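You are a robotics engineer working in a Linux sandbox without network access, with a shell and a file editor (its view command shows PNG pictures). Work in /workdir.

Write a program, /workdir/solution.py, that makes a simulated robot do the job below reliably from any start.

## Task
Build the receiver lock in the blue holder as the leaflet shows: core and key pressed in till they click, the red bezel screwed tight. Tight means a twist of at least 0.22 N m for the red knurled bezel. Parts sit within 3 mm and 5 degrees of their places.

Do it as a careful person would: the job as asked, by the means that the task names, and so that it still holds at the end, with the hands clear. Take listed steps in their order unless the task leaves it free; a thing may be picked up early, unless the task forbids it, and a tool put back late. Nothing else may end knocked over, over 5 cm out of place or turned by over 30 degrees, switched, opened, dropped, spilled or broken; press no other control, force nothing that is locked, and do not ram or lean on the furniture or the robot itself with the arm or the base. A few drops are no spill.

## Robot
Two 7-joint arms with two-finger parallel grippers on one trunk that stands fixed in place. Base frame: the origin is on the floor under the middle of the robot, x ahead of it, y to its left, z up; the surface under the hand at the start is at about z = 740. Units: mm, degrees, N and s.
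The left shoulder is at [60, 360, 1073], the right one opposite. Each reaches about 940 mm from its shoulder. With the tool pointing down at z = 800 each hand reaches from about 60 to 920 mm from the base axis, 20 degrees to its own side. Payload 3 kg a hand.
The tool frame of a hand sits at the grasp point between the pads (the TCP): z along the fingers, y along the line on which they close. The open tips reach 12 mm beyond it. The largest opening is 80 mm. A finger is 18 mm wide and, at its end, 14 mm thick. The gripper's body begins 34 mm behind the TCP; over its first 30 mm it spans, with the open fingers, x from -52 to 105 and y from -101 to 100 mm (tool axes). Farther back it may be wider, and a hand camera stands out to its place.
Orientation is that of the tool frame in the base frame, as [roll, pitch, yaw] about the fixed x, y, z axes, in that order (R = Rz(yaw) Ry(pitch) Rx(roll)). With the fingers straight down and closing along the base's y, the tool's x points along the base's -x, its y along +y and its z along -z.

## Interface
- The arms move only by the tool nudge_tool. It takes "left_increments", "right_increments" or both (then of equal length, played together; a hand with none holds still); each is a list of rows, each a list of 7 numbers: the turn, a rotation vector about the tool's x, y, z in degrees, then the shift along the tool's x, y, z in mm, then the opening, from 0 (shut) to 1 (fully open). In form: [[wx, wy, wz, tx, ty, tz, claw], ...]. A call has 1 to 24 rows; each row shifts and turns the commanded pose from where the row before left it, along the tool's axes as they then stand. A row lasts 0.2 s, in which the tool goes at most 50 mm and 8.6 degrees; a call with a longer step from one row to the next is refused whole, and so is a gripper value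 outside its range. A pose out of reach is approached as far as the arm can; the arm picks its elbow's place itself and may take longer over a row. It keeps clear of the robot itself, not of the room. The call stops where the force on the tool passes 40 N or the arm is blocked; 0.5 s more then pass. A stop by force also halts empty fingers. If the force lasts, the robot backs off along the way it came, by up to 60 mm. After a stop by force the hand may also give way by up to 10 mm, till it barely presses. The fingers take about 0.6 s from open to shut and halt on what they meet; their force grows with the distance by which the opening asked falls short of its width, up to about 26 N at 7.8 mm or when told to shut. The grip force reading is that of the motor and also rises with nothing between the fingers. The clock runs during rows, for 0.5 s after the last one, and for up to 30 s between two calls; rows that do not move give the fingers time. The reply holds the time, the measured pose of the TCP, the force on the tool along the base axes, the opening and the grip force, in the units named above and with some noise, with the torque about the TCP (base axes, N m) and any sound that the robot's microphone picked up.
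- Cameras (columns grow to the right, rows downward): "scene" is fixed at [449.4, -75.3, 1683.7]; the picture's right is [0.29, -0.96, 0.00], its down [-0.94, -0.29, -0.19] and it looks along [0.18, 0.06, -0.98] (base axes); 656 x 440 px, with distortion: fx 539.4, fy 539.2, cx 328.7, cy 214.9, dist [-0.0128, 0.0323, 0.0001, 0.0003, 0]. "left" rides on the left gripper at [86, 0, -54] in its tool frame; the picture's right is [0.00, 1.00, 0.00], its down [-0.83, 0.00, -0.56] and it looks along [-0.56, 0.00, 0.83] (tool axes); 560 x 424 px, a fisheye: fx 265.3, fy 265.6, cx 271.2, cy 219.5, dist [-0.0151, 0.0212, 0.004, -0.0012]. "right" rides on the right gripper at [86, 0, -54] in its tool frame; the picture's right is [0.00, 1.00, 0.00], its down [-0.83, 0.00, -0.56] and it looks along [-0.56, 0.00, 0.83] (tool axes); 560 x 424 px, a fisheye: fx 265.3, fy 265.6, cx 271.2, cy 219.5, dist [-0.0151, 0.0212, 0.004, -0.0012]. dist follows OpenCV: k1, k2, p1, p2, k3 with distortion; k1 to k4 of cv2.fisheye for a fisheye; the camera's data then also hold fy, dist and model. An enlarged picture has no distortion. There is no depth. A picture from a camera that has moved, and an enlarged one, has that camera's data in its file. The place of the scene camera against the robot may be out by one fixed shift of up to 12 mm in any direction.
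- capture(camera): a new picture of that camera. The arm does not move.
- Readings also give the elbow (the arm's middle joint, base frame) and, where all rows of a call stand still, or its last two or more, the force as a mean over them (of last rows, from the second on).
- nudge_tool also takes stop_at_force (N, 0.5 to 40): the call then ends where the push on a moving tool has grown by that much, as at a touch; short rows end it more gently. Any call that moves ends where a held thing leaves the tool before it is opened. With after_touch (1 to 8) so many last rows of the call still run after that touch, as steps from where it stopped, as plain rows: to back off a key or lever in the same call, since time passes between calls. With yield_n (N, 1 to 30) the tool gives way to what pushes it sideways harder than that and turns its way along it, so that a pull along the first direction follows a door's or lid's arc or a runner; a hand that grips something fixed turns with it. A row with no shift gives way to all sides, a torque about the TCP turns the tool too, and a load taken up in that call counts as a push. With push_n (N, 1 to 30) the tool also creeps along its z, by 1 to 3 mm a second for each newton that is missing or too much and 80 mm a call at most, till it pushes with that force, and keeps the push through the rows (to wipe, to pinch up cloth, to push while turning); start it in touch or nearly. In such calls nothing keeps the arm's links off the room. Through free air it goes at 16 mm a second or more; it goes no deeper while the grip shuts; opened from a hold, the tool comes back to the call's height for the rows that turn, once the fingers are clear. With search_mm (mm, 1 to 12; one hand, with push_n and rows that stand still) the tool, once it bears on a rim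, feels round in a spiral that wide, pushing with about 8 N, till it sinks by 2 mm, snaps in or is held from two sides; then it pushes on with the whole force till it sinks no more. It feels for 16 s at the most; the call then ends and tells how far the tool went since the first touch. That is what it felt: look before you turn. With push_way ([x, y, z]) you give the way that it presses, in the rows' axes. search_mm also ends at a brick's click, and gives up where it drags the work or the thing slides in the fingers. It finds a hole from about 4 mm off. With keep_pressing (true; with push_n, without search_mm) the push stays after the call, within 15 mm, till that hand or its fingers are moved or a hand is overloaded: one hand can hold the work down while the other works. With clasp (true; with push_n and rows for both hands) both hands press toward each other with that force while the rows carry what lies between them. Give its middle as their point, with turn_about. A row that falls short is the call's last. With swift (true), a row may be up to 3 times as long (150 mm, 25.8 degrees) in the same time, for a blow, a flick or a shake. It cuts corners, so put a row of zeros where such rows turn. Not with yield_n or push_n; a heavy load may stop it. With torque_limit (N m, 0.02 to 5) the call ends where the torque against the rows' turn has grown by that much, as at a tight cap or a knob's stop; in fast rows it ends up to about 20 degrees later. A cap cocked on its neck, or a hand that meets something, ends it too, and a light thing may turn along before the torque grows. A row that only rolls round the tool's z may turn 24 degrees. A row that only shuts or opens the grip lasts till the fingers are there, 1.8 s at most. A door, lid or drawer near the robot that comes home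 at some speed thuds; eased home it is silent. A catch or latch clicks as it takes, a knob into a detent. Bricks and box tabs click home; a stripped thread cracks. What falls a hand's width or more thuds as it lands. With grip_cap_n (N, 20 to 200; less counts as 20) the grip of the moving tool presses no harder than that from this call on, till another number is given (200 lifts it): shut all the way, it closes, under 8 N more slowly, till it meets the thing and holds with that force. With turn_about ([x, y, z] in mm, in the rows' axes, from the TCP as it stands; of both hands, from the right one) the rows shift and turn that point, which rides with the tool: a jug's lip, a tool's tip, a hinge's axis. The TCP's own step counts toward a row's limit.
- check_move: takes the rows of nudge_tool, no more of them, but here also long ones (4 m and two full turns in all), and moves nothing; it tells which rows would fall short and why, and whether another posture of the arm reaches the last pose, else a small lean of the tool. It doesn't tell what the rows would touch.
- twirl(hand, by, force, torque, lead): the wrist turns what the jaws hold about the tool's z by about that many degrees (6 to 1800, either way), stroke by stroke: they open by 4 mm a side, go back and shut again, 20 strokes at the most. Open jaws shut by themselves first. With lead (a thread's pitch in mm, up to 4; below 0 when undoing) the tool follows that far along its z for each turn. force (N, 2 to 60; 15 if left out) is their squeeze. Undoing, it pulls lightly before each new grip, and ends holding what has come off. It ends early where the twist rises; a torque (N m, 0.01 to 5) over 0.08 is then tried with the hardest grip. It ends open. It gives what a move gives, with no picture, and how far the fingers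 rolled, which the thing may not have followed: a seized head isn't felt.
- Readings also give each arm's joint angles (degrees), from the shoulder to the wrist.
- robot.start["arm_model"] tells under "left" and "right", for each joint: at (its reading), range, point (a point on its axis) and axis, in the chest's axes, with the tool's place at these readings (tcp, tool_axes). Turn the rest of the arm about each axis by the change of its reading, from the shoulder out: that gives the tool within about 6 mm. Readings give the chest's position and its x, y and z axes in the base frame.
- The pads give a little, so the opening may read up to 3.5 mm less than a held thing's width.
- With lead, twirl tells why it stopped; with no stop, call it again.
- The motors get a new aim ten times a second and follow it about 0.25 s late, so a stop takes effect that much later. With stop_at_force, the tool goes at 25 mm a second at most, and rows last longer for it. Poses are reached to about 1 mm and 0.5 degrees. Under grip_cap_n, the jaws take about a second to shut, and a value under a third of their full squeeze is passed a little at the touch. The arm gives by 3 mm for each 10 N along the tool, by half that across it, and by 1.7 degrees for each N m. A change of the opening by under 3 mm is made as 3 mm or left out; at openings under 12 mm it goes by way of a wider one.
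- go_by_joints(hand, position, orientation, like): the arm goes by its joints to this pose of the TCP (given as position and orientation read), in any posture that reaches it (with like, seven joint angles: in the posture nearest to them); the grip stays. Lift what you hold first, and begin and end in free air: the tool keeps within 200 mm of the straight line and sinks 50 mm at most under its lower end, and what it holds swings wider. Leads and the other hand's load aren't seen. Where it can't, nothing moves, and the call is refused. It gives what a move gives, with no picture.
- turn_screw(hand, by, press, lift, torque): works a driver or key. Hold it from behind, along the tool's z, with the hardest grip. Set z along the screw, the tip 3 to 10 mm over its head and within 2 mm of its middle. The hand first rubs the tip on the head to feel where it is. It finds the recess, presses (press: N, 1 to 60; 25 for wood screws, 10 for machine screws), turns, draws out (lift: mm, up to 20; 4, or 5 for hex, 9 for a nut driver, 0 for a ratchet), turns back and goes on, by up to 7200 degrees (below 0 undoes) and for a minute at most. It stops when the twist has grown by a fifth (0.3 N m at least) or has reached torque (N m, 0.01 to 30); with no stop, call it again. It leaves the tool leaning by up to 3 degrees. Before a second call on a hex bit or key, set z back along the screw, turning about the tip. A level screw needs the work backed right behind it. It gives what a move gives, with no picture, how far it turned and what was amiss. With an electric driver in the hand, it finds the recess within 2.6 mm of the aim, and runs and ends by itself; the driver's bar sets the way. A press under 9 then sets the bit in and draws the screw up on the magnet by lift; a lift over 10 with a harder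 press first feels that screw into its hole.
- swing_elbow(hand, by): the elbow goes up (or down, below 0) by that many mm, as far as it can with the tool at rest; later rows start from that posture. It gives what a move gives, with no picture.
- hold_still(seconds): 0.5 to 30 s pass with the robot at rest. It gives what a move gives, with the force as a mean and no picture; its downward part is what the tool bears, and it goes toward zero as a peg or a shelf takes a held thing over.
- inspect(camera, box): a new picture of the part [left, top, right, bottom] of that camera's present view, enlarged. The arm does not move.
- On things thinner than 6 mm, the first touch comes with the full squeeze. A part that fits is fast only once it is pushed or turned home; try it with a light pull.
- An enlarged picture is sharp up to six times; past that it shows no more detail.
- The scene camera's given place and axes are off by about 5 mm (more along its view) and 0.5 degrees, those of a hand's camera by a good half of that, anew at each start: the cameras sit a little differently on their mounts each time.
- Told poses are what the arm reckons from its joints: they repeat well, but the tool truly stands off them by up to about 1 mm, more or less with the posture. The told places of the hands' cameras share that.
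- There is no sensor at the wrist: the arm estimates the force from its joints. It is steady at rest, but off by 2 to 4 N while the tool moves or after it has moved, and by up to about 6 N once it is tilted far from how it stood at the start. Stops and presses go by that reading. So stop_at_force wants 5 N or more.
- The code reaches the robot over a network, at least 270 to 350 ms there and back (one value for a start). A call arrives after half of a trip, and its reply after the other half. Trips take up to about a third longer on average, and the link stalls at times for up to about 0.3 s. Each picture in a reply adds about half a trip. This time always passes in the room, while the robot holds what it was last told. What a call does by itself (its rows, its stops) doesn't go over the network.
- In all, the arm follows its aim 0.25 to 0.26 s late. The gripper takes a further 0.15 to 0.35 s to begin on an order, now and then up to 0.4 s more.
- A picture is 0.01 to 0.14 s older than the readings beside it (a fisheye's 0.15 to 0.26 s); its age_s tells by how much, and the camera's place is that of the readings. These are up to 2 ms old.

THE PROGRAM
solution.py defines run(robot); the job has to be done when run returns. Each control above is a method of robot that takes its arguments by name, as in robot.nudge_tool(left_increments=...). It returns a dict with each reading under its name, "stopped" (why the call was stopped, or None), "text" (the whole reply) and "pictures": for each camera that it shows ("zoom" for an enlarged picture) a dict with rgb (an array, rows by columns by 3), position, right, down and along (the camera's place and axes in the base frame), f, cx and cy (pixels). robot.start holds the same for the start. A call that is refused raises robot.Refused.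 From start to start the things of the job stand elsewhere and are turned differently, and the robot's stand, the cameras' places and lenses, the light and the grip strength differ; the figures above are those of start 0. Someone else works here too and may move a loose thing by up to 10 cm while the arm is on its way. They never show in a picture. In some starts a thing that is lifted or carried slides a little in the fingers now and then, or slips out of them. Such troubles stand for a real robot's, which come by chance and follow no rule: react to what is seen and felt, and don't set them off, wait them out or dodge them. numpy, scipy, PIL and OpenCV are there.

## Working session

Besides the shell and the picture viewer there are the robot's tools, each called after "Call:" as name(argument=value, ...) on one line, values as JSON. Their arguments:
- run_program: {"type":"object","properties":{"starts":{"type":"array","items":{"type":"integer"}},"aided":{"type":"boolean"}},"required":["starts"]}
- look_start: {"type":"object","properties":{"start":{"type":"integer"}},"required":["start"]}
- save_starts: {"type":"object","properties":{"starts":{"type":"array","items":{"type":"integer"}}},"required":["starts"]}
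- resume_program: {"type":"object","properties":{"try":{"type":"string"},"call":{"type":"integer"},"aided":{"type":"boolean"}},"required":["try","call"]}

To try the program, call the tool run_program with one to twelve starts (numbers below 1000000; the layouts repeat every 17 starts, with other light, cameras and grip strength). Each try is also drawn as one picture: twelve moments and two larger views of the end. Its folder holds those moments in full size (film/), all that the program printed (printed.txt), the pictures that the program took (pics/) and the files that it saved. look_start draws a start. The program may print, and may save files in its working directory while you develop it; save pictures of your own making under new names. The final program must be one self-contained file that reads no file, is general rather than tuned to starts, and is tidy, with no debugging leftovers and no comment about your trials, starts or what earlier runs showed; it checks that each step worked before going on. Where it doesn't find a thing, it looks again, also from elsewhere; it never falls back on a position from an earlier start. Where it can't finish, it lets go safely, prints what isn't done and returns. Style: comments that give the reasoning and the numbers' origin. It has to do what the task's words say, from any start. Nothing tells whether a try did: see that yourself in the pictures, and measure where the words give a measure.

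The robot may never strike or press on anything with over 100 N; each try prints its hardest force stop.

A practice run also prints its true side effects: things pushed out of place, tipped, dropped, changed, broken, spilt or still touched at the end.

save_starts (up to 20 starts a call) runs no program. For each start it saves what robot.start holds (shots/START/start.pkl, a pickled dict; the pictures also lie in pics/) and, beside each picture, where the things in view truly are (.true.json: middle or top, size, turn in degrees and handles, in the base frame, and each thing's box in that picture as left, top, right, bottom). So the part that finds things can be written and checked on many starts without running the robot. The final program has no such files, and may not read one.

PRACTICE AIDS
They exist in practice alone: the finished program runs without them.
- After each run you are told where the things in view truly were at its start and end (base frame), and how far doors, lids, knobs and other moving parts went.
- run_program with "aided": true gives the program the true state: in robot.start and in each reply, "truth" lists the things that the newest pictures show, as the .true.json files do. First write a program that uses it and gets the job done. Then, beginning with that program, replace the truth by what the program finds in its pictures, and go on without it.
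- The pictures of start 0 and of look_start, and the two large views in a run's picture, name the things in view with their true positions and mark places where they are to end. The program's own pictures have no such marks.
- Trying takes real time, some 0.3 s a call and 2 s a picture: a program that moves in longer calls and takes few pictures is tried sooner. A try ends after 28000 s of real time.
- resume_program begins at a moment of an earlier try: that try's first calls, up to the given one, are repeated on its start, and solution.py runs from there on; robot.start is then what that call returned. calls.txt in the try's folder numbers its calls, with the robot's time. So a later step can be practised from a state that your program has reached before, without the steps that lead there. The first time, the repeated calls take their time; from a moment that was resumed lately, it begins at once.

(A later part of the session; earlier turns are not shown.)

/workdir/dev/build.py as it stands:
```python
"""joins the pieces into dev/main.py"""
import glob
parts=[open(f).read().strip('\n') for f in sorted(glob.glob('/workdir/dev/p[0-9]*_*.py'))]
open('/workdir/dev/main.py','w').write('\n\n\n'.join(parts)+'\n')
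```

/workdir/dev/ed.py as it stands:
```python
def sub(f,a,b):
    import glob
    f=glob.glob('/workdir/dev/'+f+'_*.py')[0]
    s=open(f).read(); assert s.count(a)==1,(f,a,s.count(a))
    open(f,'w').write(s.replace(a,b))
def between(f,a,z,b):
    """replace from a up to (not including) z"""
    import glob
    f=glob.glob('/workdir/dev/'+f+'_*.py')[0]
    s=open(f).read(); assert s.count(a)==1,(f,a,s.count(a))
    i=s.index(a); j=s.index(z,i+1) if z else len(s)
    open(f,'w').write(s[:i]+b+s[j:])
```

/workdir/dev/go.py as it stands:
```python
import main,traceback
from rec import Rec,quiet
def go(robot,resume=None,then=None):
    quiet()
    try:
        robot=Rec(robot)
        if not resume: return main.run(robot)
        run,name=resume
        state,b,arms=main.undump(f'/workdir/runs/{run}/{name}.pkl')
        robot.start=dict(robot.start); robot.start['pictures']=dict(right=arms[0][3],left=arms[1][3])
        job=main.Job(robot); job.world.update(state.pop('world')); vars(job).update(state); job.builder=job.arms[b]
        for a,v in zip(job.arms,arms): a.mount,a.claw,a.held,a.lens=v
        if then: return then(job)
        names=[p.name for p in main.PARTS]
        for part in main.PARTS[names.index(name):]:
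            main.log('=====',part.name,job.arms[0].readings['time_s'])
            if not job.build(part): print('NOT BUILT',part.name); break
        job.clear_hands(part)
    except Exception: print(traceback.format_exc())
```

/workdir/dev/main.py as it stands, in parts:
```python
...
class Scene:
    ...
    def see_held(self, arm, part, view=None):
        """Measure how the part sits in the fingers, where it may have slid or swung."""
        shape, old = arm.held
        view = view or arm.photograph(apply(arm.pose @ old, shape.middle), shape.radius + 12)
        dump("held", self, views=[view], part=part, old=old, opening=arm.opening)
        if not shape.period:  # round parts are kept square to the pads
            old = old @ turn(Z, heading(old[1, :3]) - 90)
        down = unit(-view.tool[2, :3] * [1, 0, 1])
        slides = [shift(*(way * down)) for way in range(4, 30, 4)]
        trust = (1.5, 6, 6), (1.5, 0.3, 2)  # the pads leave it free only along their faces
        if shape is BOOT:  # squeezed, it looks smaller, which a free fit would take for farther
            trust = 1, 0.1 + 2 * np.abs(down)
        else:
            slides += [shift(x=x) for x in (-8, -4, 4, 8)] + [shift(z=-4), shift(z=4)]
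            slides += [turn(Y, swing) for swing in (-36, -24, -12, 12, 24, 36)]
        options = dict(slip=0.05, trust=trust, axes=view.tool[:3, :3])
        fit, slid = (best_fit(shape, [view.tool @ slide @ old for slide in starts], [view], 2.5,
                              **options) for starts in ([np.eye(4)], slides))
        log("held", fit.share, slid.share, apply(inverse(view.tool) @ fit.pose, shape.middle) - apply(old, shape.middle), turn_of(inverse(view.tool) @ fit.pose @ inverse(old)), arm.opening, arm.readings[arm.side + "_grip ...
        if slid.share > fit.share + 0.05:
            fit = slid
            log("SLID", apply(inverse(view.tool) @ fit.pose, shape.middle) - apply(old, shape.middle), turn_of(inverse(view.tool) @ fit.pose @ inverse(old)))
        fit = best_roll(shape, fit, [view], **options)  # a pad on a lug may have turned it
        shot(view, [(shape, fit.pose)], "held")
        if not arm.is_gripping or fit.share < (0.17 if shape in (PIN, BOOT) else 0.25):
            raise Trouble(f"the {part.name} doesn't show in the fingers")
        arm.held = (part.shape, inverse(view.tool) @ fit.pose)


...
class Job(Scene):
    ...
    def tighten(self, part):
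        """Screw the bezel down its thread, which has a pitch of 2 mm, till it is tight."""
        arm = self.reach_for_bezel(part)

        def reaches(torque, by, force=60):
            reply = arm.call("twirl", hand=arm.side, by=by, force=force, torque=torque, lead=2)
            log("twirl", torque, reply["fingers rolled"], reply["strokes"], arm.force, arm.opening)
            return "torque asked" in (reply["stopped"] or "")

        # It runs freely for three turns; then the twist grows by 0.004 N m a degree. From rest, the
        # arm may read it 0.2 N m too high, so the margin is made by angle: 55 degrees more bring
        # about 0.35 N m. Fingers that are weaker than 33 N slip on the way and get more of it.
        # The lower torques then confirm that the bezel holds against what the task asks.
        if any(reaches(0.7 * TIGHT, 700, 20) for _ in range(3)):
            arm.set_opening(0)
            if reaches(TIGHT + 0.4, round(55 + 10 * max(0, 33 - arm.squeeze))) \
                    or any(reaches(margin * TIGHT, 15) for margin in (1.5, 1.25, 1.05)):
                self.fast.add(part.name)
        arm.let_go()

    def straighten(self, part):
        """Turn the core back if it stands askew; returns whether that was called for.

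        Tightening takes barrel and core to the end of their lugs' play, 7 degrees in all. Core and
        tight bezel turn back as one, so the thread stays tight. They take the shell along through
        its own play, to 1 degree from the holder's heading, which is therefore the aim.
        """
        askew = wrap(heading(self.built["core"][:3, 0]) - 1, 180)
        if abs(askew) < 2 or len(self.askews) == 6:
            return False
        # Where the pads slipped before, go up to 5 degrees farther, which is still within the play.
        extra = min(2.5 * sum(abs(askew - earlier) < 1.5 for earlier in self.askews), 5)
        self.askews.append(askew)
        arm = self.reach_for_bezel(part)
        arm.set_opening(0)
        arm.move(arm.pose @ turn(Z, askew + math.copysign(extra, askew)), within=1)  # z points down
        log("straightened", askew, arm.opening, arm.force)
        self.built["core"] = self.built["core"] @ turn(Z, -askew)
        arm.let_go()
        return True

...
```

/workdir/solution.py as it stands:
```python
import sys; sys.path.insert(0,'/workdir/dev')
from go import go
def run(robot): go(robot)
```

```bash
cd /workdir/dev; python3 - <<'E'
from ed import *
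sub('p7', """        if slid.share > fit.share + 0.05:
""", """        # A pose that shows less outline, like a blade seen end on, finds its share too easily.
        if slid.share * np.clip(slid.length / max(fit.length, 1), 0.8, 1) > fit.share + 0.05:
""")
sub('p8', "so the margin is made by angle: 55 degrees more bring", "so the margin is made by angle: 50 degrees more bring")
sub('p8', "round(55 + 10 * max(0, 33 - arm.squeeze))", "round(50 + 6 * max(0, 33 - arm.squeeze))")
sub('p8', "len(self.askews) == 6", "len(self.askews) == 8")
sub('p8', "go up to 5 degrees farther, which is still within the play.", "go up to 9 degrees farther, which is still within the play.")
sub('p8', "extra = min(2.5 * sum(abs(askew - earlier) < 1.5 for earlier in self.askews), 5)", "extra = min(3 * sum(abs(askew - earlier) < 1.5 for earlier in self.askews), 9)")
E
python3 build.py; python3 strip.py ../solution.py; cp ../solution.py final_040.py; wc ../solution.py; python3 -m pyflakes ../solution.py 2>&1 | head; grep -n -i -E "trial|start [0-9]|run [0-9]|earlier run|debug|log\(|shot\(|dump\(|open\(" ../solution.py | head
```

```text
2384 lines; long: []
  2384  14851 119110 ../solution.py
python3.13: No module named pyflakes
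679:    rounds = max(1, math.ceil(math.log(reach / finest) / math.log(1.5)) + 1)
987:        red, green, blue = np.log(colour / view.grey + 0.01)
2223:        # The fingertips stay 3 mm over the rail; their sides start 5 mm behind the pin's head.
```

Call:
run_program(starts=[100,101,102,103,104,105,106,107,108,109], aided=false)

```text
start 100: the program ran to its end; ended at 1296 s after 580 calls; force stops 0; side effects: none; picture: runs/040_start100/film.png
truly, at the start (base frame, mm): blue lock holder middle [613.0, -129.0, 756.0], turned 78.0 degrees; chrome lock shell middle [694.0, 110.0, 779.0], turned 79.0 degrees; long steel pin middle [743.0, 162.0, 765.0], turned 3.0 degrees; dark plunger middle [675.0, 220.0, 759.0], turned 31.0 degrees; brass barrel middle [608.0, 290.0, 750.0], turned -3.0 degrees; rubber boot middle [543.0, 212.0, 758.0], turned -1.0 degrees; black faced core middle [646.0, 63.0, 758.0], turned 48.0 degrees; red knurled bezel middle [583.0, 128.0, 756.0], turned -157.0 degrees; orange key middle [601.0, 80.0, 775.0], turned -90.0 degrees; receiver parts board middle [665.0, 155.0, 752.0], turned -90.0 degrees
truly, at the end (base frame, mm): blue lock holder middle [613.0, -129.0, 756.0], turned 78.0 degrees; chrome lock shell middle [601.0, -185.0, 790.0], turned 79.0 degrees; long steel pin middle [612.0, -134.0, 771.0], turned 166.0 degrees; rubber boot middle [600.0, -186.0, 797.0], turned -160.0 degrees; black faced core middle [601.0, -185.0, 814.0], turned 76.0 degrees; red knurled bezel middle [601.0, -185.0, 817.0], turned 128.0 degrees; orange key middle [601.0, -185.0, 833.0], turned -100.0 degrees; green t-shirt middle [613.0, -647.0, 781.0], its own corners (two of the hem, then the upper outer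 ends) [[744.0, -648.0, 743.0], [597.0, -671.0, 742.0], [709.0, -542.0, 741.0], [698.0, -714.0, 741.0]], the middle of its top edge [482.0, -621.0, 748.0], 13% lying open
pin: the pin has slid
boot: stopped in row 1 (left hand): the held thing left the tool; the commanded pose is now the measured one
bezel: stopped (left hand): the held thing left the tool; the commanded pose is now the measured one
bezel: stopped in row 5 (left hand): the held thing left the tool; the commanded pose is now the measured one
The lock is built.

start 101: the program ran to its end; ended at 979 s after 433 calls; force stops 0; side effects: none; picture: runs/040_start101/film.png
truly, at the start (base frame, mm): blue lock holder middle [681.0, -28.0, 756.0], turned -140.0 degrees; chrome lock shell middle [696.0, 371.0, 779.0], turned 89.0 degrees; long steel pin middle [793.0, 270.0, 765.0], turned 5.0 degrees; dark plunger middle [679.0, 143.0, 759.0], turned 98.0 degrees; brass barrel middle [632.0, 405.0, 750.0], turned -174.0 degrees; rubber boot middle [690.0, 230.0, 762.0], turned -46.0 degrees; black faced core middle [651.0, 116.0, 748.0], turned -47.0 degrees; red knurled bezel middle [790.0, 167.0, 756.0], turned -127.0 degrees; orange key middle [657.0, 179.0, 775.0], turned -86.0 degrees; receiver parts board middle [715.0, 258.0, 752.0], turned -86.0 degrees
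truly, at the end (base frame, mm): blue lock holder middle [681.0, -28.0, 756.0], turned -140.0 degrees; chrome lock shell middle [725.0, 8.0, 790.0], turned 40.0 degrees; long steel pin middle [684.0, -25.0, 771.0], turned -52.0 degrees; dark plunger middle [725.0, 8.0, 784.0], turned 100.0 degrees; brass barrel middle [725.0, 8.0, 807.0], turned 38.0 degrees; rubber boot middle [725.0, 8.0, 797.0], turned -36.0 degrees; black faced core middle [725.0, 8.0, 814.0], turned 37.0 degrees; red knurled bezel middle [725.0, 8.0, 817.0], turned -178.0 degrees; orange key middle [724.0, 8.0, 833.0], turned -139.0 degrees; green t-shirt middle [663.0, -547.0, 781.0], its own corners (two of the hem, then the upper outer ends) [[794.0, -548.0, 743.0], [647.0, -571.0, 742.0], [759.0, -442.0, 741.0], [748.0, -614.0, 741.0]], the middle of its top edge [532.0, -521.0, 748.0], 13% lying open
boot: stopped in row 19 (left hand): the held thing left the tool; the commanded pose is now the measured one
boot: stopped (left hand): the held thing left the tool; the commanded pose is now the measured one
The lock is built.

start 102: the program ran to its end; ended at 1223 s after 540 calls; force stops 0; side effects: none; picture: runs/040_start102/film.png
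truly, at the start (base frame, mm): blue lock holder middle [632.0, -125.0, 756.0], turned -170.0 degrees; chrome lock shell middle [692.0, 272.0, 779.0], turned -14.0 degrees; long steel pin middle [725.0, 163.0, 765.0], turned -5.0 degrees; dark plunger middle [779.0, 163.0, 750.0], turned -93.0 degrees; brass barrel middle [635.0, 104.0, 762.0], turned -9.0 degrees; rubber boot middle [603.0, 270.0, 762.0], turned -8.0 degrees; black faced core middle [609.0, 67.0, 758.0], turned -22.0 degrees; red knurled bezel middle [582.0, 164.0, 756.0], turned -95.0 degrees; orange key middle [577.0, 94.0, 775.0], turned -95.0 degrees; receiver parts board middle [647.0, 163.0, 752.0], turned -95.0 degrees; receiver lock leaflet middle [910.0, -45.0, 873.0], turned -90.0 degrees
truly, at the end (base frame, mm): blue lock holder middle [632.0, -125.0, 756.0], turned -170.0 degrees; chrome lock shell middle [689.0, -115.0, 790.0], turned 10.0 degrees; long steel pin middle [636.0, -124.0, 771.0], turned -82.0 degrees; brass barrel middle [689.0, -115.0, 807.0], turned 8.0 degrees; rubber boot middle [689.0, -116.0, 797.0], turned 174.0 degrees; black faced core middle [689.0, -115.0, 814.0], turned -172.0 degrees; red knurled bezel middle [689.0, -115.0, 817.0], turned -162.0 degrees; orange key middle [690.0, -115.0, 833.0], turned -171.0 degrees; green t-shirt middle [613.0, -647.0, 781.0], its own corners (two of the hem, then the upper outer ends) [[744.0, -648.0, 743.0], [597.0, -671.0, 742.0], [710.0, -542.0, 741.0], [698.0, -713.0, 741.0]], the middle of its top edge [483.0, -621.0, 748.0], 13% lying open
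boot: stopped (left hand): the held thing left the tool; the commanded pose is now the measured one
The lock is built.

start 103: the program ran to its end; ended at 1105 s after 468 calls; force stops 1, the hardest at 47 N; side effects: none; picture: runs/040_start103/film.png
truly, at the start (base frame, mm): blue lock holder middle [700.0, -174.0, 756.0], turned 11.0 degrees; chrome lock shell middle [687.0, 294.0, 775.0], turned -112.0 degrees; long steel pin middle [789.0, 170.0, 765.0], turned 8.0 degrees; dark plunger middle [731.0, 300.0, 750.0], turned 9.0 degrees; brass barrel middle [743.0, 44.0, 762.0], turned -165.0 degrees; rubber boot middle [689.0, 217.0, 762.0], turned 47.0 degrees; black faced core middle [748.0, 191.0, 758.0], turned -103.0 degrees; red knurled bezel middle [636.0, 145.0, 756.0], turned -177.0 degrees; orange key middle [658.0, 73.0, 775.0], turned -84.0 degrees; receiver parts board middle [713.0, 154.0, 752.0], turned -84.0 degrees
truly, at the end (base frame, mm): blue lock holder middle [700.0, -174.0, 756.0], turned 11.0 degrees; chrome lock shell middle [644.0, -184.0, 790.0], turned -169.0 degrees; long steel pin middle [696.0, -174.0, 771.0], turned 99.0 degrees; dark plunger middle [644.0, -183.0, 784.0], turned -54.0 degrees; brass barrel middle [644.0, -184.0, 807.0], turned -171.0 degrees; rubber boot middle [644.0, -184.0, 797.0], turned -80.0 degrees; black faced core middle [644.0, -184.0, 814.0], turned 9.0 degrees; red knurled bezel middle [644.0, -184.0, 817.0], turned 111.0 degrees; orange key middle [644.0, -183.0, 833.0], turned -169.0 degrees; green t-shirt middle [663.0, -647.0, 781.0], its own corners (two of the hem, then the upper outer ends) [[794.0, -648.0, 743.0], [647.0, -671.0, 742.0], [759.0,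 -542.0, 741.0], [748.0, -714.0, 741.0]], the middle of its top edge [532.0, -621.0, 748.0], 13% lying open
shell: the shell has slid
pin: the pin has slid
plunger: stopped in row 3 (left hand): the force on the tool passed its limit at 47 N (the readings are from after the stop) (hand on the other arm); the commanded pose is now the measured one
core: the core has slid
The lock is built.

start 104: the program ran to its end; ended at 1118 s after 496 calls; force stops 0; side effects: none; picture: runs/040_start104/film.png
truly, at the start (base frame, mm): blue lock holder middle [740.0, -118.0, 756.0], turned 90.0 degrees; chrome lock shell middle [624.0, 258.0, 779.0], turned 102.0 degrees; long steel pin middle [793.0, 262.0, 765.0], turned 2.0 degrees; dark plunger middle [854.0, 203.0, 750.0], turned 88.0 degrees; brass barrel middle [856.0, 287.0, 750.0], turned 3.0 degrees; rubber boot middle [662.0, 384.0, 759.0], turned 111.0 degrees; black faced core middle [630.0, 128.0, 754.0], turned -73.0 degrees; red knurled bezel middle [777.0, 380.0, 755.0], turned 125.0 degrees; orange key middle [651.0, 180.0, 775.0], turned -90.0 degrees; receiver parts board middle [715.0, 255.0, 752.0], turned -90.0 degrees; receiver lock leaflet middle [968.0, 38.0, 873.0], turned -89.0 degrees
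truly, at the end (base frame, mm): blue lock holder middle [740.0, -118.0, 756.0], turned 90.0 degrees; chrome lock shell middle [740.0, -176.0, 790.0], turned 91.0 degrees; long steel pin middle [740.0, -122.0, 771.0], turned 0.0 degrees; dark plunger middle [740.0, -176.0, 784.0], turned -34.0 degrees; brass barrel middle [740.0, -176.0, 807.0], turned -91.0 degrees; rubber boot middle [740.0, -176.0, 797.0], turned 73.0 degrees; black faced core middle [740.0, -176.0, 814.0], turned 89.0 degrees; red knurled bezel middle [740.0, -176.0, 817.0], turned 34.0 degrees; orange key middle [740.0, -176.0, 833.0], turned -88.0 degrees; green t-shirt middle [663.0, -547.0, 781.0], its own corners (two of the hem, then the upper outer ends) [[794.0, -548.0, 743.0], [647.0, -571.0, 742.0], [759.0, -442.0, 741.0], [748.0, -614.0, 741.0]], the middle of its top edge [532.0, -521.0, 748.0], 13% lying open
The lock is built.

start 105: the program ran to its end; ended at 1374 s after 594 calls; force stops 0; side effects: none; picture: runs/040_start105/film.png
truly, at the start (base frame, mm): blue lock holder middle [663.0, -221.0, 756.0], turned -53.0 degrees; chrome lock shell middle [637.0, 139.0, 779.0], turned 113.0 degrees; long steel pin middle [728.0, 64.0, 765.0], turned 3.0 degrees; dark plunger middle [629.0, 59.0, 759.0], turned -110.0 degrees; brass barrel middle [787.0, 50.0, 750.0], turned -95.0 degrees; rubber boot middle [583.0, 121.0, 762.0], turned -88.0 degrees; black faced core middle [652.0, -103.0, 748.0], turned 111.0 degrees; red knurled bezel middle [733.0, 183.0, 755.0], turned -44.0 degrees; orange key middle [590.0, -24.0, 775.0], turned -88.0 degrees; receiver parts board middle [651.0, 54.0, 752.0], turned -88.0 degrees; receiver lock leaflet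 middle [905.0, -111.0, 873.0], turned -90.0 degrees
truly, at the end (base frame, mm): blue lock holder middle [663.0, -221.0, 756.0], turned -53.0 degrees; chrome lock shell middle [629.0, -175.0, 790.0], turned 128.0 degrees; long steel pin middle [661.0, -218.0, 771.0], turned 36.0 degrees; rubber boot middle [628.0, -175.0, 797.0], turned -112.0 degrees; black faced core middle [629.0, -175.0, 814.0], turned 128.0 degrees; red knurled bezel middle [629.0, -175.0, 817.0], turned -145.0 degrees; orange key middle [628.0, -175.0, 833.0], turned 130.0 degrees; green t-shirt middle [613.0, -747.0, 781.0], its own corners (two of the hem, then the upper outer ends) [[744.0, -748.0, 743.0], [597.0, -771.0, 742.0], [710.0, -642.0, 741.0], [698.0, -813.0, 741.0]], the middle of its top edge [483.0, -721.0, 748.0], 13% lying open
pin: the pin has slid
plunger: the plunger isn't as it was
plunger: the plunger isn't where it was
key: stopped in row 4 (left hand): the held thing left the tool; the commanded pose is now the measured one
key: the fingers had no room to take the key
key: the key has slid
The lock is built.

start 106: the program ran to its end; ended at 1437 s after 531 calls; force stops 0; side effects: none; picture: runs/040_start106/film.png
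truly, at the start (base frame, mm): blue lock holder middle [638.0, -205.0, 756.0], turned 18.0 degrees; chrome lock shell middle [704.0, 1.0, 779.0], turned 153.0 degrees; long steel pin middle [720.0, 109.0, 765.0], turned -5.0 degrees; dark plunger middle [763.0, 200.0, 759.0], turned -24.0 degrees; brass barrel middle [717.0, 246.0, 750.0], turned 162.0 degrees; rubber boot middle [603.0, 214.0, 762.0], turned -159.0 degrees; black faced core middle [650.0, 212.0, 758.0], turned -151.0 degrees; red knurled bezel middle [631.0, 92.0, 756.0], turned 123.0 degrees; orange key middle [569.0, 48.0, 775.0], turned -98.0 degrees; receiver parts board middle [642.0, 113.0, 752.0], turned -98.0 degrees; receiver lock leaflet middle [913.0, -105.0, 873.0], turned -92.0 degrees
truly, at the end (base frame, mm): blue lock holder middle [638.0, -205.0, 756.0], turned 18.0 degrees; chrome lock shell middle [583.0, -223.0, 790.0], turned -162.0 degrees; long steel pin middle [633.0, -206.0, 771.0], turned -72.0 degrees; brass barrel middle [583.0, -223.0, 807.0], turned 17.0 degrees; rubber boot middle [603.0, 213.0, 762.0], turned -159.0 degrees; black faced core middle [604.0, 71.0, 757.0], turned -32.0 degrees; red knurled bezel middle [631.0, 92.0, 756.0], turned 123.0 degrees; orange key middle [565.0, 49.0, 775.0], turned -98.0 degrees; green t-shirt middle [613.0, -697.0, 781.0], its own corners (two of the hem, then the upper outer ends) [[744.0, -698.0, 743.0], [597.0, -721.0, 742.0], [710.0, -592.0, 741.0], [698.0, -763.0, 741.0]], the middle of its top edge [483.0, -671.0, 748.0], 13% lying open
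pin: stopped in row 4 (left hand): the held thing left the tool; the commanded pose is now the measured one
pin: stopped in row 5 (right hand): the held thing left the tool; the commanded pose is now the measured one
core: the core isn't where it was
core: stopped in row 6 (left hand): the held thing left the tool; the commanded pose is now the measured one
core: the fingers had no room to take the core
core: this may not be the core
core: the fingers had no room to take the core
core: the fingers had no room to take the core
core: this may not be the core
core: the core isn't where it was
core: the fingers had no room to take the core
core: this may not be the core
core: the fingers had no room to take the core
core: the fingers had no room to take the core
core: this may not be the core
core: the left camera can't be brought there
Not built in: core, boot, bezel, key

start 107: the program ran to its end; ended at 1079 s after 453 calls; force stops 0; side effects: none; picture: runs/040_start107/film.png
truly, at the start (base frame, mm): blue lock holder middle [655.0, -177.0, 756.0], turned -11.0 degrees; chrome lock shell middle [758.0, 286.0, 755.0], turned -178.0 degrees; long steel pin middle [793.0, 112.0, 765.0], turned 2.0 degrees; dark plunger middle [770.0, -42.0, 750.0], turned 3.0 degrees; brass barrel middle [819.0, -35.0, 753.0], turned -47.0 degrees; rubber boot middle [650.0, 175.0, 762.0], turned -90.0 degrees; black faced core middle [758.0, 154.0, 758.0], turned 28.0 degrees; red knurled bezel middle [686.0, 80.0, 756.0], turned -16.0 degrees; orange key middle [651.0, 30.0, 775.0], turned -90.0 degrees; receiver parts board middle [715.0, 105.0, 752.0], turned -90.0 degrees; receiver lock leaflet middle [969.0, -61.0, 873.0], turned -90.0 degrees
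truly, at the end (base frame, mm): blue lock holder middle [655.0, -177.0, 756.0], turned -11.0 degrees; chrome lock shell middle [598.0, -167.0, 790.0], turned 170.0 degrees; long steel pin middle [650.0, -176.0, 771.0], turned 78.0 degrees; dark plunger middle [598.0, -167.0, 784.0], turned -157.0 degrees; brass barrel middle [598.0, -166.0, 807.0], turned 169.0 degrees; rubber boot middle [598.0, -166.0, 797.0], turned -115.0 degrees; black faced core middle [598.0, -166.0, 814.0], turned 170.0 degrees; red knurled bezel middle [598.0, -167.0, 817.0], turned -64.0 degrees; orange key middle [598.0, -166.0, 833.0], turned 170.0 degrees; green t-shirt middle [663.0, -697.0, 781.0], its own corners (two of the hem, then the upper outer ends) [[794.0, -698.0, 743.0], [647.0, -721.0, 742.0], [760.0, -592.0, 741.0], [748.0, -763.0, 741.0]], the middle of its top edge [533.0, -671.0, 748.0], 13% lying open
The lock is built.

start 108: the program ran to its end; ended at 1066 s after 408 calls; force stops 0; side effects: none; picture: runs/040_start108/film.png
truly, at the start (base frame, mm): blue lock holder middle [622.0, -81.0, 756.0], turned -17.0 degrees; chrome lock shell middle [580.0, 210.0, 779.0], turned 101.0 degrees; long steel pin middle [743.0, 212.0, 765.0], turned 2.0 degrees; dark plunger middle [619.0, 305.0, 759.0], turned 130.0 degrees; brass barrel middle [757.0, 98.0, 762.0], turned 18.0 degrees; rubber boot middle [691.0, 72.0, 758.0], turned -104.0 degrees; black faced core middle [727.0, 353.0, 748.0], turned 68.0 degrees; red knurled bezel middle [635.0, 129.0, 756.0], turned 10.0 degrees; orange key middle [601.0, 130.0, 775.0], turned -90.0 degrees; receiver parts board middle [665.0, 205.0, 752.0], turned -90.0 degrees
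truly, at the end (base frame, mm): blue lock holder middle [622.0, -81.0, 756.0], turned -17.0 degrees; chrome lock shell middle [567.0, -63.0, 790.0], turned 163.0 degrees; long steel pin middle [617.0, -80.0, 771.0], turned 71.0 degrees; brass barrel middle [567.0, -63.0, 807.0], turned -17.0 degrees; rubber boot middle [566.0, -61.0, 818.0], turned -95.0 degrees; black faced core middle [567.0, -63.0, 814.0], turned 163.0 degrees; red knurled bezel middle [635.0, 129.0, 756.0], turned 10.0 degrees; orange key middle [601.0, 130.0, 775.0], turned -90.0 degrees; green t-shirt middle [613.0, -597.0, 781.0], its own corners (two of the hem, then the upper outer ends) [[744.0, -598.0, 743.0], [597.0, -621.0, 742.0], [709.0, -492.0, 741.0], [698.0, -664.0, 741.0]], the middle of its top edge [482.0, -571.0, 748.0], 13% lying open
boot: the boot doesn't show in the lock
boot: the boot isn't as it was
boot: the boot isn't as it was
boot: the boot isn't where it was
boot: the boot isn't as it was
boot: the boot isn't as it was
boot: the fingers had no room to take the boot
boot: the fingers had no room to take the boot
boot: the boot isn't where it was
boot: the boot isn't as it was
boot: the boot isn't where it was
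boot: the boot isn't as it was
boot: the boot isn't as it was
boot: the boot isn't as it was
Not built in: boot, bezel, key

start 109: the program ran to its end; ended at 990 s after 423 calls; force stops 0; side effects: none; picture: runs/040_start109/film.png
truly, at the start (base frame, mm): blue lock holder middle [605.0, -240.0, 756.0], turned 44.0 degrees; chrome lock shell middle [737.0, 287.0, 755.0], turned -173.0 degrees; long steel pin middle [748.0, 117.0, 765.0], turned -2.0 degrees; dark plunger middle [580.0, 182.0, 759.0], turned 148.0 degrees; brass barrel middle [728.0, -2.0, 762.0], turned 5.0 degrees; rubber boot middle [600.0, -10.0, 759.0], turned 51.0 degrees; black faced core middle [681.0, 214.0, 758.0], turned 4.0 degrees; red knurled bezel middle [642.0, 87.0, 756.0], turned -74.0 degrees; orange key middle [601.0, 45.0, 775.0], turned -94.0 degrees; receiver parts board middle [670.0, 115.0, 752.0], turned -94.0 degrees; receiver lock leaflet middle [911.0, -131.0, 873.0], turned -89.0 degrees
truly, at the end (base frame, mm): blue lock holder middle [605.0, -240.0, 756.0], turned 44.0 degrees; chrome lock shell middle [563.0, -279.0, 790.0], turned 45.0 degrees; long steel pin middle [601.0, -243.0, 771.0], turned -46.0 degrees; dark plunger middle [563.0, -279.0, 784.0], turned 115.0 degrees; brass barrel middle [563.0, -279.0, 807.0], turned 43.0 degrees; rubber boot middle [563.0, -279.0, 797.0], turned 68.0 degrees; black faced core middle [563.0, -279.0, 814.0], turned 43.0 degrees; red knurled bezel middle [563.0, -279.0, 817.0], turned -161.0 degrees; orange key middle [564.0, -279.0, 833.0], turned -135.0 degrees; green t-shirt middle [613.0, -697.0, 781.0], its own corners (two of the hem, then the upper outer ends) [[744.0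, -698.0, 743.0], [597.0, -721.0, 742.0], [710.0, -592.0, 741.0], [698.0, -763.0, 741.0]], the middle of its top edge [483.0, -671.0, 748.0], 13% lying open
The lock is built.
```

```bash
cd /workdir; ls runs/040_start106 runs/040_start108; ls runs/040_start106/pics | wc -l; cat runs/040_start106/printed.txt; cat runs/040_start108/printed.txt
```

```text
runs/040_start106:
calls.txt
film
film.png
pics
printed.txt
solution.py

runs/040_start108:
calls.txt
film
film.png
pics
printed.txt
solution.py
466
pin: stopped in row 4 (left hand): the held thing left the tool; the commanded pose is now the measured one
pin: stopped in row 5 (right hand): the held thing left the tool; the commanded pose is now the measured one
core: the core isn't where it was
core: stopped in row 6 (left hand): the held thing left the tool; the commanded pose is now the measured one
core: the fingers had no room to take the core
core: this may not be the core
core: the fingers had no room to take the core
core: the fingers had no room to take the core
core: this may not be the core
core: the core isn't where it was
core: the fingers had no room to take the core
core: this may not be the core
core: the fingers had no room to take the core
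core: the fingers had no room to take the core
core: this may not be the core
core: the left camera can't be brought there
Not built in: core, boot, bezel, key
boot: the boot doesn't show in the lock
boot: the boot isn't as it was
boot: the boot isn't as it was
boot: the boot isn't where it was
boot: the boot isn't as it was
boot: the boot isn't as it was
boot: the fingers had no room to take the boot
boot: the fingers had no room to take the boot
boot: the boot isn't where it was
boot: the boot isn't as it was
boot: the boot isn't where it was
boot: the boot isn't as it was
boot: the boot isn't as it was
boot: the boot isn't as it was
Not built in: boot, bezel, key
```

View /workdir/runs/040_start106/film.png

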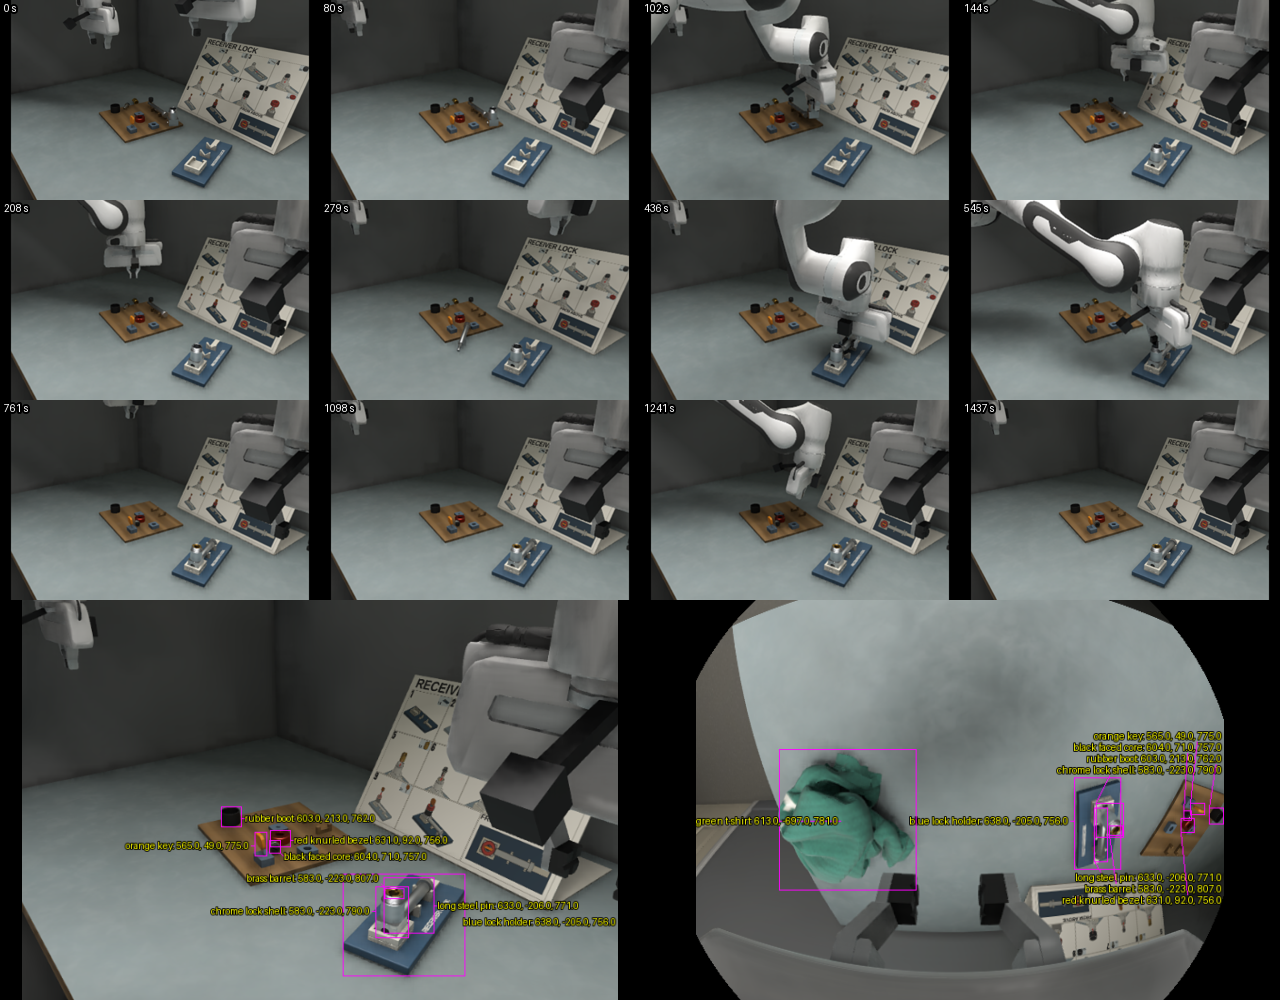

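View /workdir/runs/040_start108/film.png

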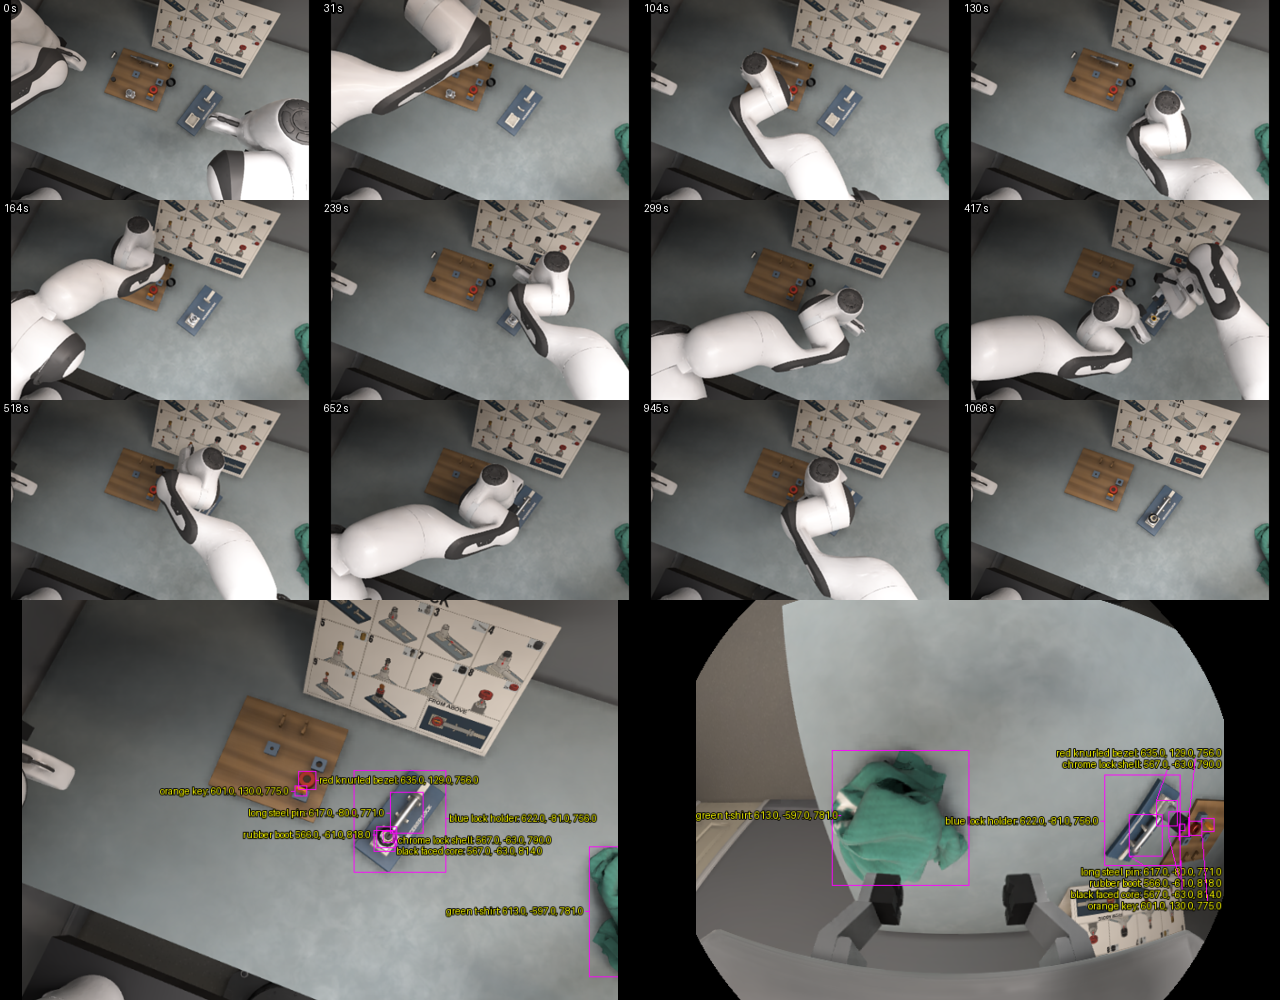

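```bash
cd /workdir; wc -l dev/p[0-9]*.py; cat dev/p7_scene.py | grep -v -E "^\s*(log|shot|dump)\("
```

```text
   379 dev/p1_geometry.py
   168 dev/p2_models.py
   278 dev/p3_vision.py
   217 dev/p4_search.py
   409 dev/p5_arm.py
   174 dev/p6_grips.py
   315 dev/p7_scene.py
   484 dev/p8_job.py
    44 dev/p9_dev.py
  2468 total
# ----------------------------------------------------------------------------
# Keeping track of where things are
# ----------------------------------------------------------------------------

# Where the right and the left camera look in a survey; each takes in a square of 480 mm.
STATIONS = [((690, -170), (700, 230)), ((520, -200), (520, 200)), ((760, -60), (740, 380))]
UNSEEN = (Shape([block(820, 1100, -300, 300, 0, 270)], spacing=6), shift(z=TABLE_Z))
LEVEL = (0.2, 0.2, 3)  # how far, in degrees, a thing that stands on the table may be out


def middle_of(thing):
    return apply(thing[1], thing[0].middle)


def gap_between(thing, other):
    return clearance(thing[1], thing[0].skin[::9], [other], limit=50)[0]


def slipped(fit):
    """The fitted pose as the arm would reckon it in the posture of the last view."""
    return shift(*fit.slips[-1]) @ fit.pose


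class Scene:
    """The arms, and what their cameras have shown."""

    def __init__(self, robot):
        # Till the leaflet has been found, the far side of the table is kept clear of.
        self.world, readings = {"table": TABLE, "leaflet": UNSEEN}, dict(robot.start)
        self.arms = [Arm(robot, side, self.world, readings) for side in ("right", "left")]
        self.arms[0].other, self.arms[1].other = self.arms[1], self.arms[0]
        # For each part that was let go in the lock: its pose in the frame of the shell, or for the
        # pin, which lies on the rests, in that of the holder.
        self.built = {}
        self.examined = set()  # loose parts whose poses were seen from close by
        self.mistakes = []  # names and places of parts that weren't there at a closer look
        self.troubles = 0  # after each, things are looked at from somewhere else

    def things(self, *but):
        return [thing for name, thing in self.world.items() if name not in but]

    def bearing(self):
        return turn(Z, (0, 35, -35)[self.troubles % 3])[:3, 0]

    # -- the lock as far as it is built

    def home(self, part):
        """The part's pose in the finished lock."""
        if part.name in ("shell", "pin"):
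            return self.world["holder"][1] @ SHELL_SEAT @ part.seat
        # Lugs and blade go by the notches as they stand, which have 3 degrees of play.
        guide = self.built.get({"core": "barrel", "key": "core"}.get(part.name), np.eye(4))
        return self.world["shell"][1] @ part.seat @ turn(Z, heading(guide[:3, 0]))

    def seat(self, part):
        """Where the part is to be let down."""
        return self.home(part) @ shift(z=PIN_STROKE if part.name == "pin" else 0)

    def put_in(self, part, pose):
        self.world[part.name] = (part.shape, pose)
        base = self.world["holder" if part.name == "pin" else "shell"][1]
        self.built[part.name] = inverse(base) @ pose

    def put_lock(self, shell):
        for name, pose in self.built.items():
            base = self.world["holder"][1] if name == "pin" else shell
            self.world[name] = (self.world[name][0], base @ pose)

    def put_holder(self, pose):
        """The lock goes along with the holder, square to it and as far off the middle as it was."""
        old, self.world["holder"] = self.world.get("holder"), (HOLDER, pose)
        if self.built:
            play = inverse(old[1] @ SHELL_SEAT) @ self.world["shell"][1]
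            self.put_lock(pose @ SHELL_SEAT @ shift(*np.clip(play[:2, 3], -0.7, 0.7)))

    def load(self, base, *but):
        """The shapes and poses of the parts that are built in, in the frame of the base."""
        return [(self.world[name][0], inverse(self.world[base][1]) @ self.world[name][1])
                for name in self.built if name not in ("plunger", *but)]

    def see_lock(self, views, but=None):
        """Measure where the holder is, and then the lock, which has play in it."""
        old, screens = self.world["holder"][1], [self.world[but]] if but else []
        old = shift(*old[:2, 3], TABLE_Z) @ turn(Z, heading(old[:3, 0]))
        self.put_holder(old)
        group = Group([(HOLDER, np.eye(4)), *self.load("holder", but)])
        options = dict(trust=(LEVEL, (3, 3, 1.5)), screens=screens)
        fit = best_fit(group, around(old, old, 4), views, finest=0.4, **options)
        last = fit_shape(group, slipped(fit), views[-1:], 0.6, 0.4, **options)
        if fit.share < 0.28 or last.share < 0.22:
            raise Moved("the holder isn't where it was")
        self.put_holder(slipped(fit))
        if self.load("holder", but):
            old = self.world["shell"][1]
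            screens += [self.world[name] for name in ("holder", "pin") if name in self.world]
            fit = best_fit(Group(self.load("shell", "pin", but)), around(old, old, 1), views, 1,
                           trust=((0.3, 0.3, 2), (1, 1, 0.5)), screens=screens)
            self.put_lock(slipped(fit))

    def review(self, arm, part):
        """Measure the pose of a part that was let go in the lock, without taking it for built."""
        slant = 18 if part.name in ("pin", "plunger") else 42  # the plunger lies deep in the bore
        sight = math.tan(math.radians(slant)) * self.bearing() - Z
        middle = apply(self.seat(part) @ shift(z=-15 * (part.name == "pin")), part.shape.middle)
        arm.other.park()
        arm.face(middle, 130 + part.shape.radius, sight)
        view = arm.photograph(middle, max(45, part.shape.radius + 25))
        self.see_lock([view], part.name)
        home, lean = self.home(part), 6 if part.name == "boot" else 1
        options = dict(trust=((lean, lean, 8), (0.6, 0.6, 3)), axes=home[:3, :3], slip=0.05,
                       screens=self.things("table", "leaflet", part.name))
        top = PIN_STROKE + 6 if part.name == "pin" else part.mouth + 2
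        fits = [fit_shape(part.shape, home @ shift(z=z), [view], 2, **options)
                for z in np.arange(0, top, 2.5)]
        fit = max(fits, key=lambda fit: fit.share * min(fit.length, 30))
        fit = best_roll(part.shape, fit_shape(part.shape, fit.pose, [view], 1.2, **options), [view],
                        **options)
        del self.built[part.name]
        if fit.share < 0.36:  # it is askew or has fallen off, and will be examined as a loose part
            raise Trouble(f"the {part.name} doesn't show in the lock")
        self.world[part.name] = (part.shape, fit.pose)
        self.examined.add(part.name)
        if part.name == "bezel":
            self.see_keyway(view)

    def see_keyway(self, view):
        """Measure, to about a degree, how the core is turned; its keyway shows in the bezel."""
        options = dict(trust=((0.5, 0.5, 8), (0.6, 0.6, 1)), slip=0.05,
                       screens=self.things("table", "leaflet", "core"))
        starts = [self.world["core"][1] @ turn(Z, roll) for roll in (-6, -2, 2, 6)]
        fit = best_fit(CORE, starts, [view], 0.8, **options)
        fit = fit_shape(CORE, fit.pose, [view], 0.6, **options)
        askew = heading((inverse(self.world["holder"][1]) @ fit.pose)[:3, 0])
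        if fit.share > 0.35:
            self.built["core"] = shift(*self.built["core"][:3, 3]) @ turn(Z, askew)

    # -- loose things

    def overview(self, arm, point, distance):
        """A wide picture and four enlarged ones of a square of 480 mm around the point."""
        point = point + 50 * (self.bearing() - X)
        arm.other.park()
        arm.face(point, distance, span=25)
        views = [arm.capture()] + [arm.photograph(point + (*offset, 0), 135)
                                   for offset in product((-105, 105), repeat=2)]
        for view in views:
            view.grey = np.median([tile.rgb[::8, ::8] for tile in views[1:]], axis=(0, 1, 2))
            view.screens += arm.outline()[3:]
        return views

    def survey(self, part):
        """Look over the table from high above, from more places till the part and holder show."""
        for arm in self.arms:  # with the part in hand, only the holder is wanted
            if arm.held and self.find_holder(
                    self.overview(arm, middle_of(self.world["holder"]), 330)):
                return
        wide, tiles = [], []
        for stations, least in zip(STATIONS, (0.2, 0.2, 0.1)):  # at last, faint hopes count too
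            for arm, station in zip(self.arms, stations):
                views = self.overview(arm, np.array([*station, TABLE_Z]), 430)
                wide, tiles = wide + views[:1], tiles + views[1:]
            self.find_furniture(wide + tiles)
            if self.find_holder(wide + tiles) and self.find_parts(tiles, part, least):
                return
        raise Moved(f"the holder or the {part.name} is nowhere to be seen")

    def find_furniture(self, views):
        leaflet = find_fixture(LEAFLET, views)
        if leaflet.share > 0.18:
            self.world["leaflet"] = (LEAFLET, leaflet.pose)
        board = find_fixture(BOARD, views, [self.world["leaflet"]])
        if board.share > 0.3:
            self.world["board"] = (BOARD, board.pose)

    def find_holder(self, views):
        """Returns whether the holder was found."""
        holder = find_fixture(HOLDER, views, [self.world["leaflet"]], self.load("holder"))
        if holder.share < 0.27:
            return False
        self.put_holder(holder.pose)
        return True

    def hints(self, part):
        """Likely poses of a loose part: where it was last seen, and its place on the board."""
        poses = [self.world[part.name][1]] if part.name in self.world else []
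        return poses + [self.world["board"][1] @ pose for pose in BOARD_PLACES.get(part.name, ())
                        if "board" in self.world]

    def find_parts(self, tiles, wanted, least):
        """Find the loose parts; returns whether the wanted one is accounted for."""
        carried = any(arm.held for arm in self.arms)
        loose = [part for part in PARTS if part.name not in self.built
                 and not (carried and part is wanted)]
        finder = Finder(tiles, self.things("table", *(part.name for part in loose)),
                        self.mistakes)
        found = finder.find({part: self.hints(part) for part in loose}, least)
        for part in loose:
            if part.name in found:
                self.world[part.name] = (part.shape, found[part.name])
        self.examined.clear()
        return wanted not in loose or wanted.name in found

    def examine(self, part):
        """Look at a loose part from close by, from above and aslant."""
        middle, axis = middle_of(self.world[part.name]), self.world[part.name][1][:3, 2]
        arm = self.arms[int(middle[1] > 0)]
        arm.other.park()
        views, sights = [], (-Z, 0.75 * self.bearing() - Z)
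        if part.shape is PIN:  # it mirrors the table; only from the side its shadow sets it off
            sights = [side * np.cross(axis, Z) + 0.3 * (self.bearing() - X) - Z
                      for side in (-0.7, 0.7)]
        for sight in sights:
            arm.face(middle, 150 + part.shape.radius, sight)
            views.append(arm.photograph(middle, part.shape.radius + 20))
        self.locate(part, views)

    def locate(self, part, views):
        """Find a loose part's pose in close views, and that of the fixtures next to it."""
        shape, pose = self.world[part.name]
        middle = apply(pose, shape.middle)
        for name in ("board", "leaflet"):
            if name in self.world and gap_between((shape, pose), self.world[name]) < 20:
                fit = fit_shape(*self.world[name], views, reach=5, finest=0.6,
                                trust=((0.1, 0.1, 0.5), 3), screens=[(shape, pose)])
                if fit.share > 0.4 and fit.length > 40:
                    self.world[name] = (self.world[name][0], fit.pose)
        ground, screens = self.things(*(p.name for p in PARTS)), self.things("table", part.name)
        poses = [hint for hint in self.hints(part)
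                 if math.dist(apply(hint, shape.middle), middle) < 30]
        # The pin is seen from farther off than the others, where a pixel is 0.4 mm.
        options = dict(screens=screens, finest=0.6 if shape is PIN else 0.25)
        for view in views:  # one view leaves the distance open; the part rests on something
            guesses = guess_poses(shape, view, middle, max(12, shape.radius / 3), 3)
            fits = [fit_shape(shape, guess, [view], 3, 1, screens=screens).pose
                    for guess in (pose, *guesses)]
            poses += guesses + [settle(shape, rough, view.eye, ground)
                                for rough in fits + [lay(part, fit) for fit in fits]]
        fit = best_fit(shape, poses, views, **options)
        for step in (6, 3):  # on round metal, a gleam's borders may have been taken for the outline
            laid = settle(shape, lay(part, fit.pose), middle + 300 * Z, ground)
            fit = best_fit(shape, [fit.pose, *around(laid, np.eye(4), step)], views, **options)
        level = unit(np.cross(Z, fit.pose[:3, 2]))
        tilted = [about(apply(fit.pose, shape.middle), turn(level, a)) @ fit.pose for a in (-4, 4)]
        fit = best_fit(shape, around(fit.pose, views[-1].pose, 2) + tilted, views, 1.5, **options)
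        fit = best_roll(shape, fit, views, **options)
        for view in views: shot(view, [(shape, fit.pose)] + self.things("table", part.name), "examine")
        # A fit that is sunk into a fixture has taken a piece of that for the part.
        if fit.share < 0.27 or clearance(fit.pose, shape.skin[::7], ground, limit=1)[0] < -4:
            self.mistakes.append((part.name, middle))
            raise Moved(f"the {part.name} isn't where it was")
        if shape is BOOT and fit.pose[2, 2] < 0:  # its ends are alike
            fit.pose = fit.pose @ about(shape.middle, turn(X, 180))
        self.world[part.name] = (shape, fit.pose)
        self.examined.add(part.name)

    def see_again(self, part, views):
        """The pose of a loose part, as pictures taken on the way to it show it."""
        shape, pose = self.world[part.name]
        options = dict(trust=(3, 2.5), slip=0.2, screens=self.things("table", part.name))
        fit = best_fit(shape, around(pose, views[-1].pose, 2.5), views, 2, **options)
        fit = best_roll(shape, fit, views, **options)
        last = fit_shape(shape, slipped(fit), views[-1:], 0.5, **options)
        if last.share < (0.2 if shape is PIN else 0.3):
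            raise Trouble(f"the {part.name} isn't as it was")
        self.world[part.name] = (shape, slipped(fit))
        return slipped(fit)

    def see_held(self, arm, part, view=None):
        """Measure how the part sits in the fingers, where it may have slid or swung."""
        shape, old = arm.held
        view = view or arm.photograph(apply(arm.pose @ old, shape.middle), shape.radius + 12)
        if not shape.period:  # round parts are kept square to the pads
            old = old @ turn(Z, heading(old[1, :3]) - 90)
        down = unit(-view.tool[2, :3] * [1, 0, 1])
        slides = [shift(*(way * down)) for way in range(4, 30, 4)]
        trust = (1.5, 6, 6), (1.5, 0.3, 2)  # the pads leave it free only along their faces
        if shape is BOOT:  # squeezed, it looks smaller, which a free fit would take for farther
            trust = 1, 0.1 + 2 * np.abs(down)
        else:
            slides += [shift(x=x) for x in (-8, -4, 4, 8)] + [shift(z=-4), shift(z=4)]
            slides += [turn(Y, swing) for swing in (-36, -24, -12, 12, 24, 36)]
        options = dict(slip=0.05, trust=trust, axes=view.tool[:3, :3])
        fit, slid = (best_fit(shape, [view.tool @ slide @ old for slide in starts], [view], 2.5,
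                              **options) for starts in ([np.eye(4)], slides))
        # A pose that shows less outline, like a blade seen end on, finds its share too easily.
        if slid.share * np.clip(slid.length / max(fit.length, 1), 0.8, 1) > fit.share + 0.05:
            fit = slid
        fit = best_roll(shape, fit, [view], **options)  # a pad on a lug may have turned it
        if not arm.is_gripping or fit.share < (0.17 if shape in (PIN, BOOT) else 0.25):
            raise Trouble(f"the {part.name} doesn't show in the fingers")
        arm.held = (part.shape, inverse(view.tool) @ fit.pose)
```

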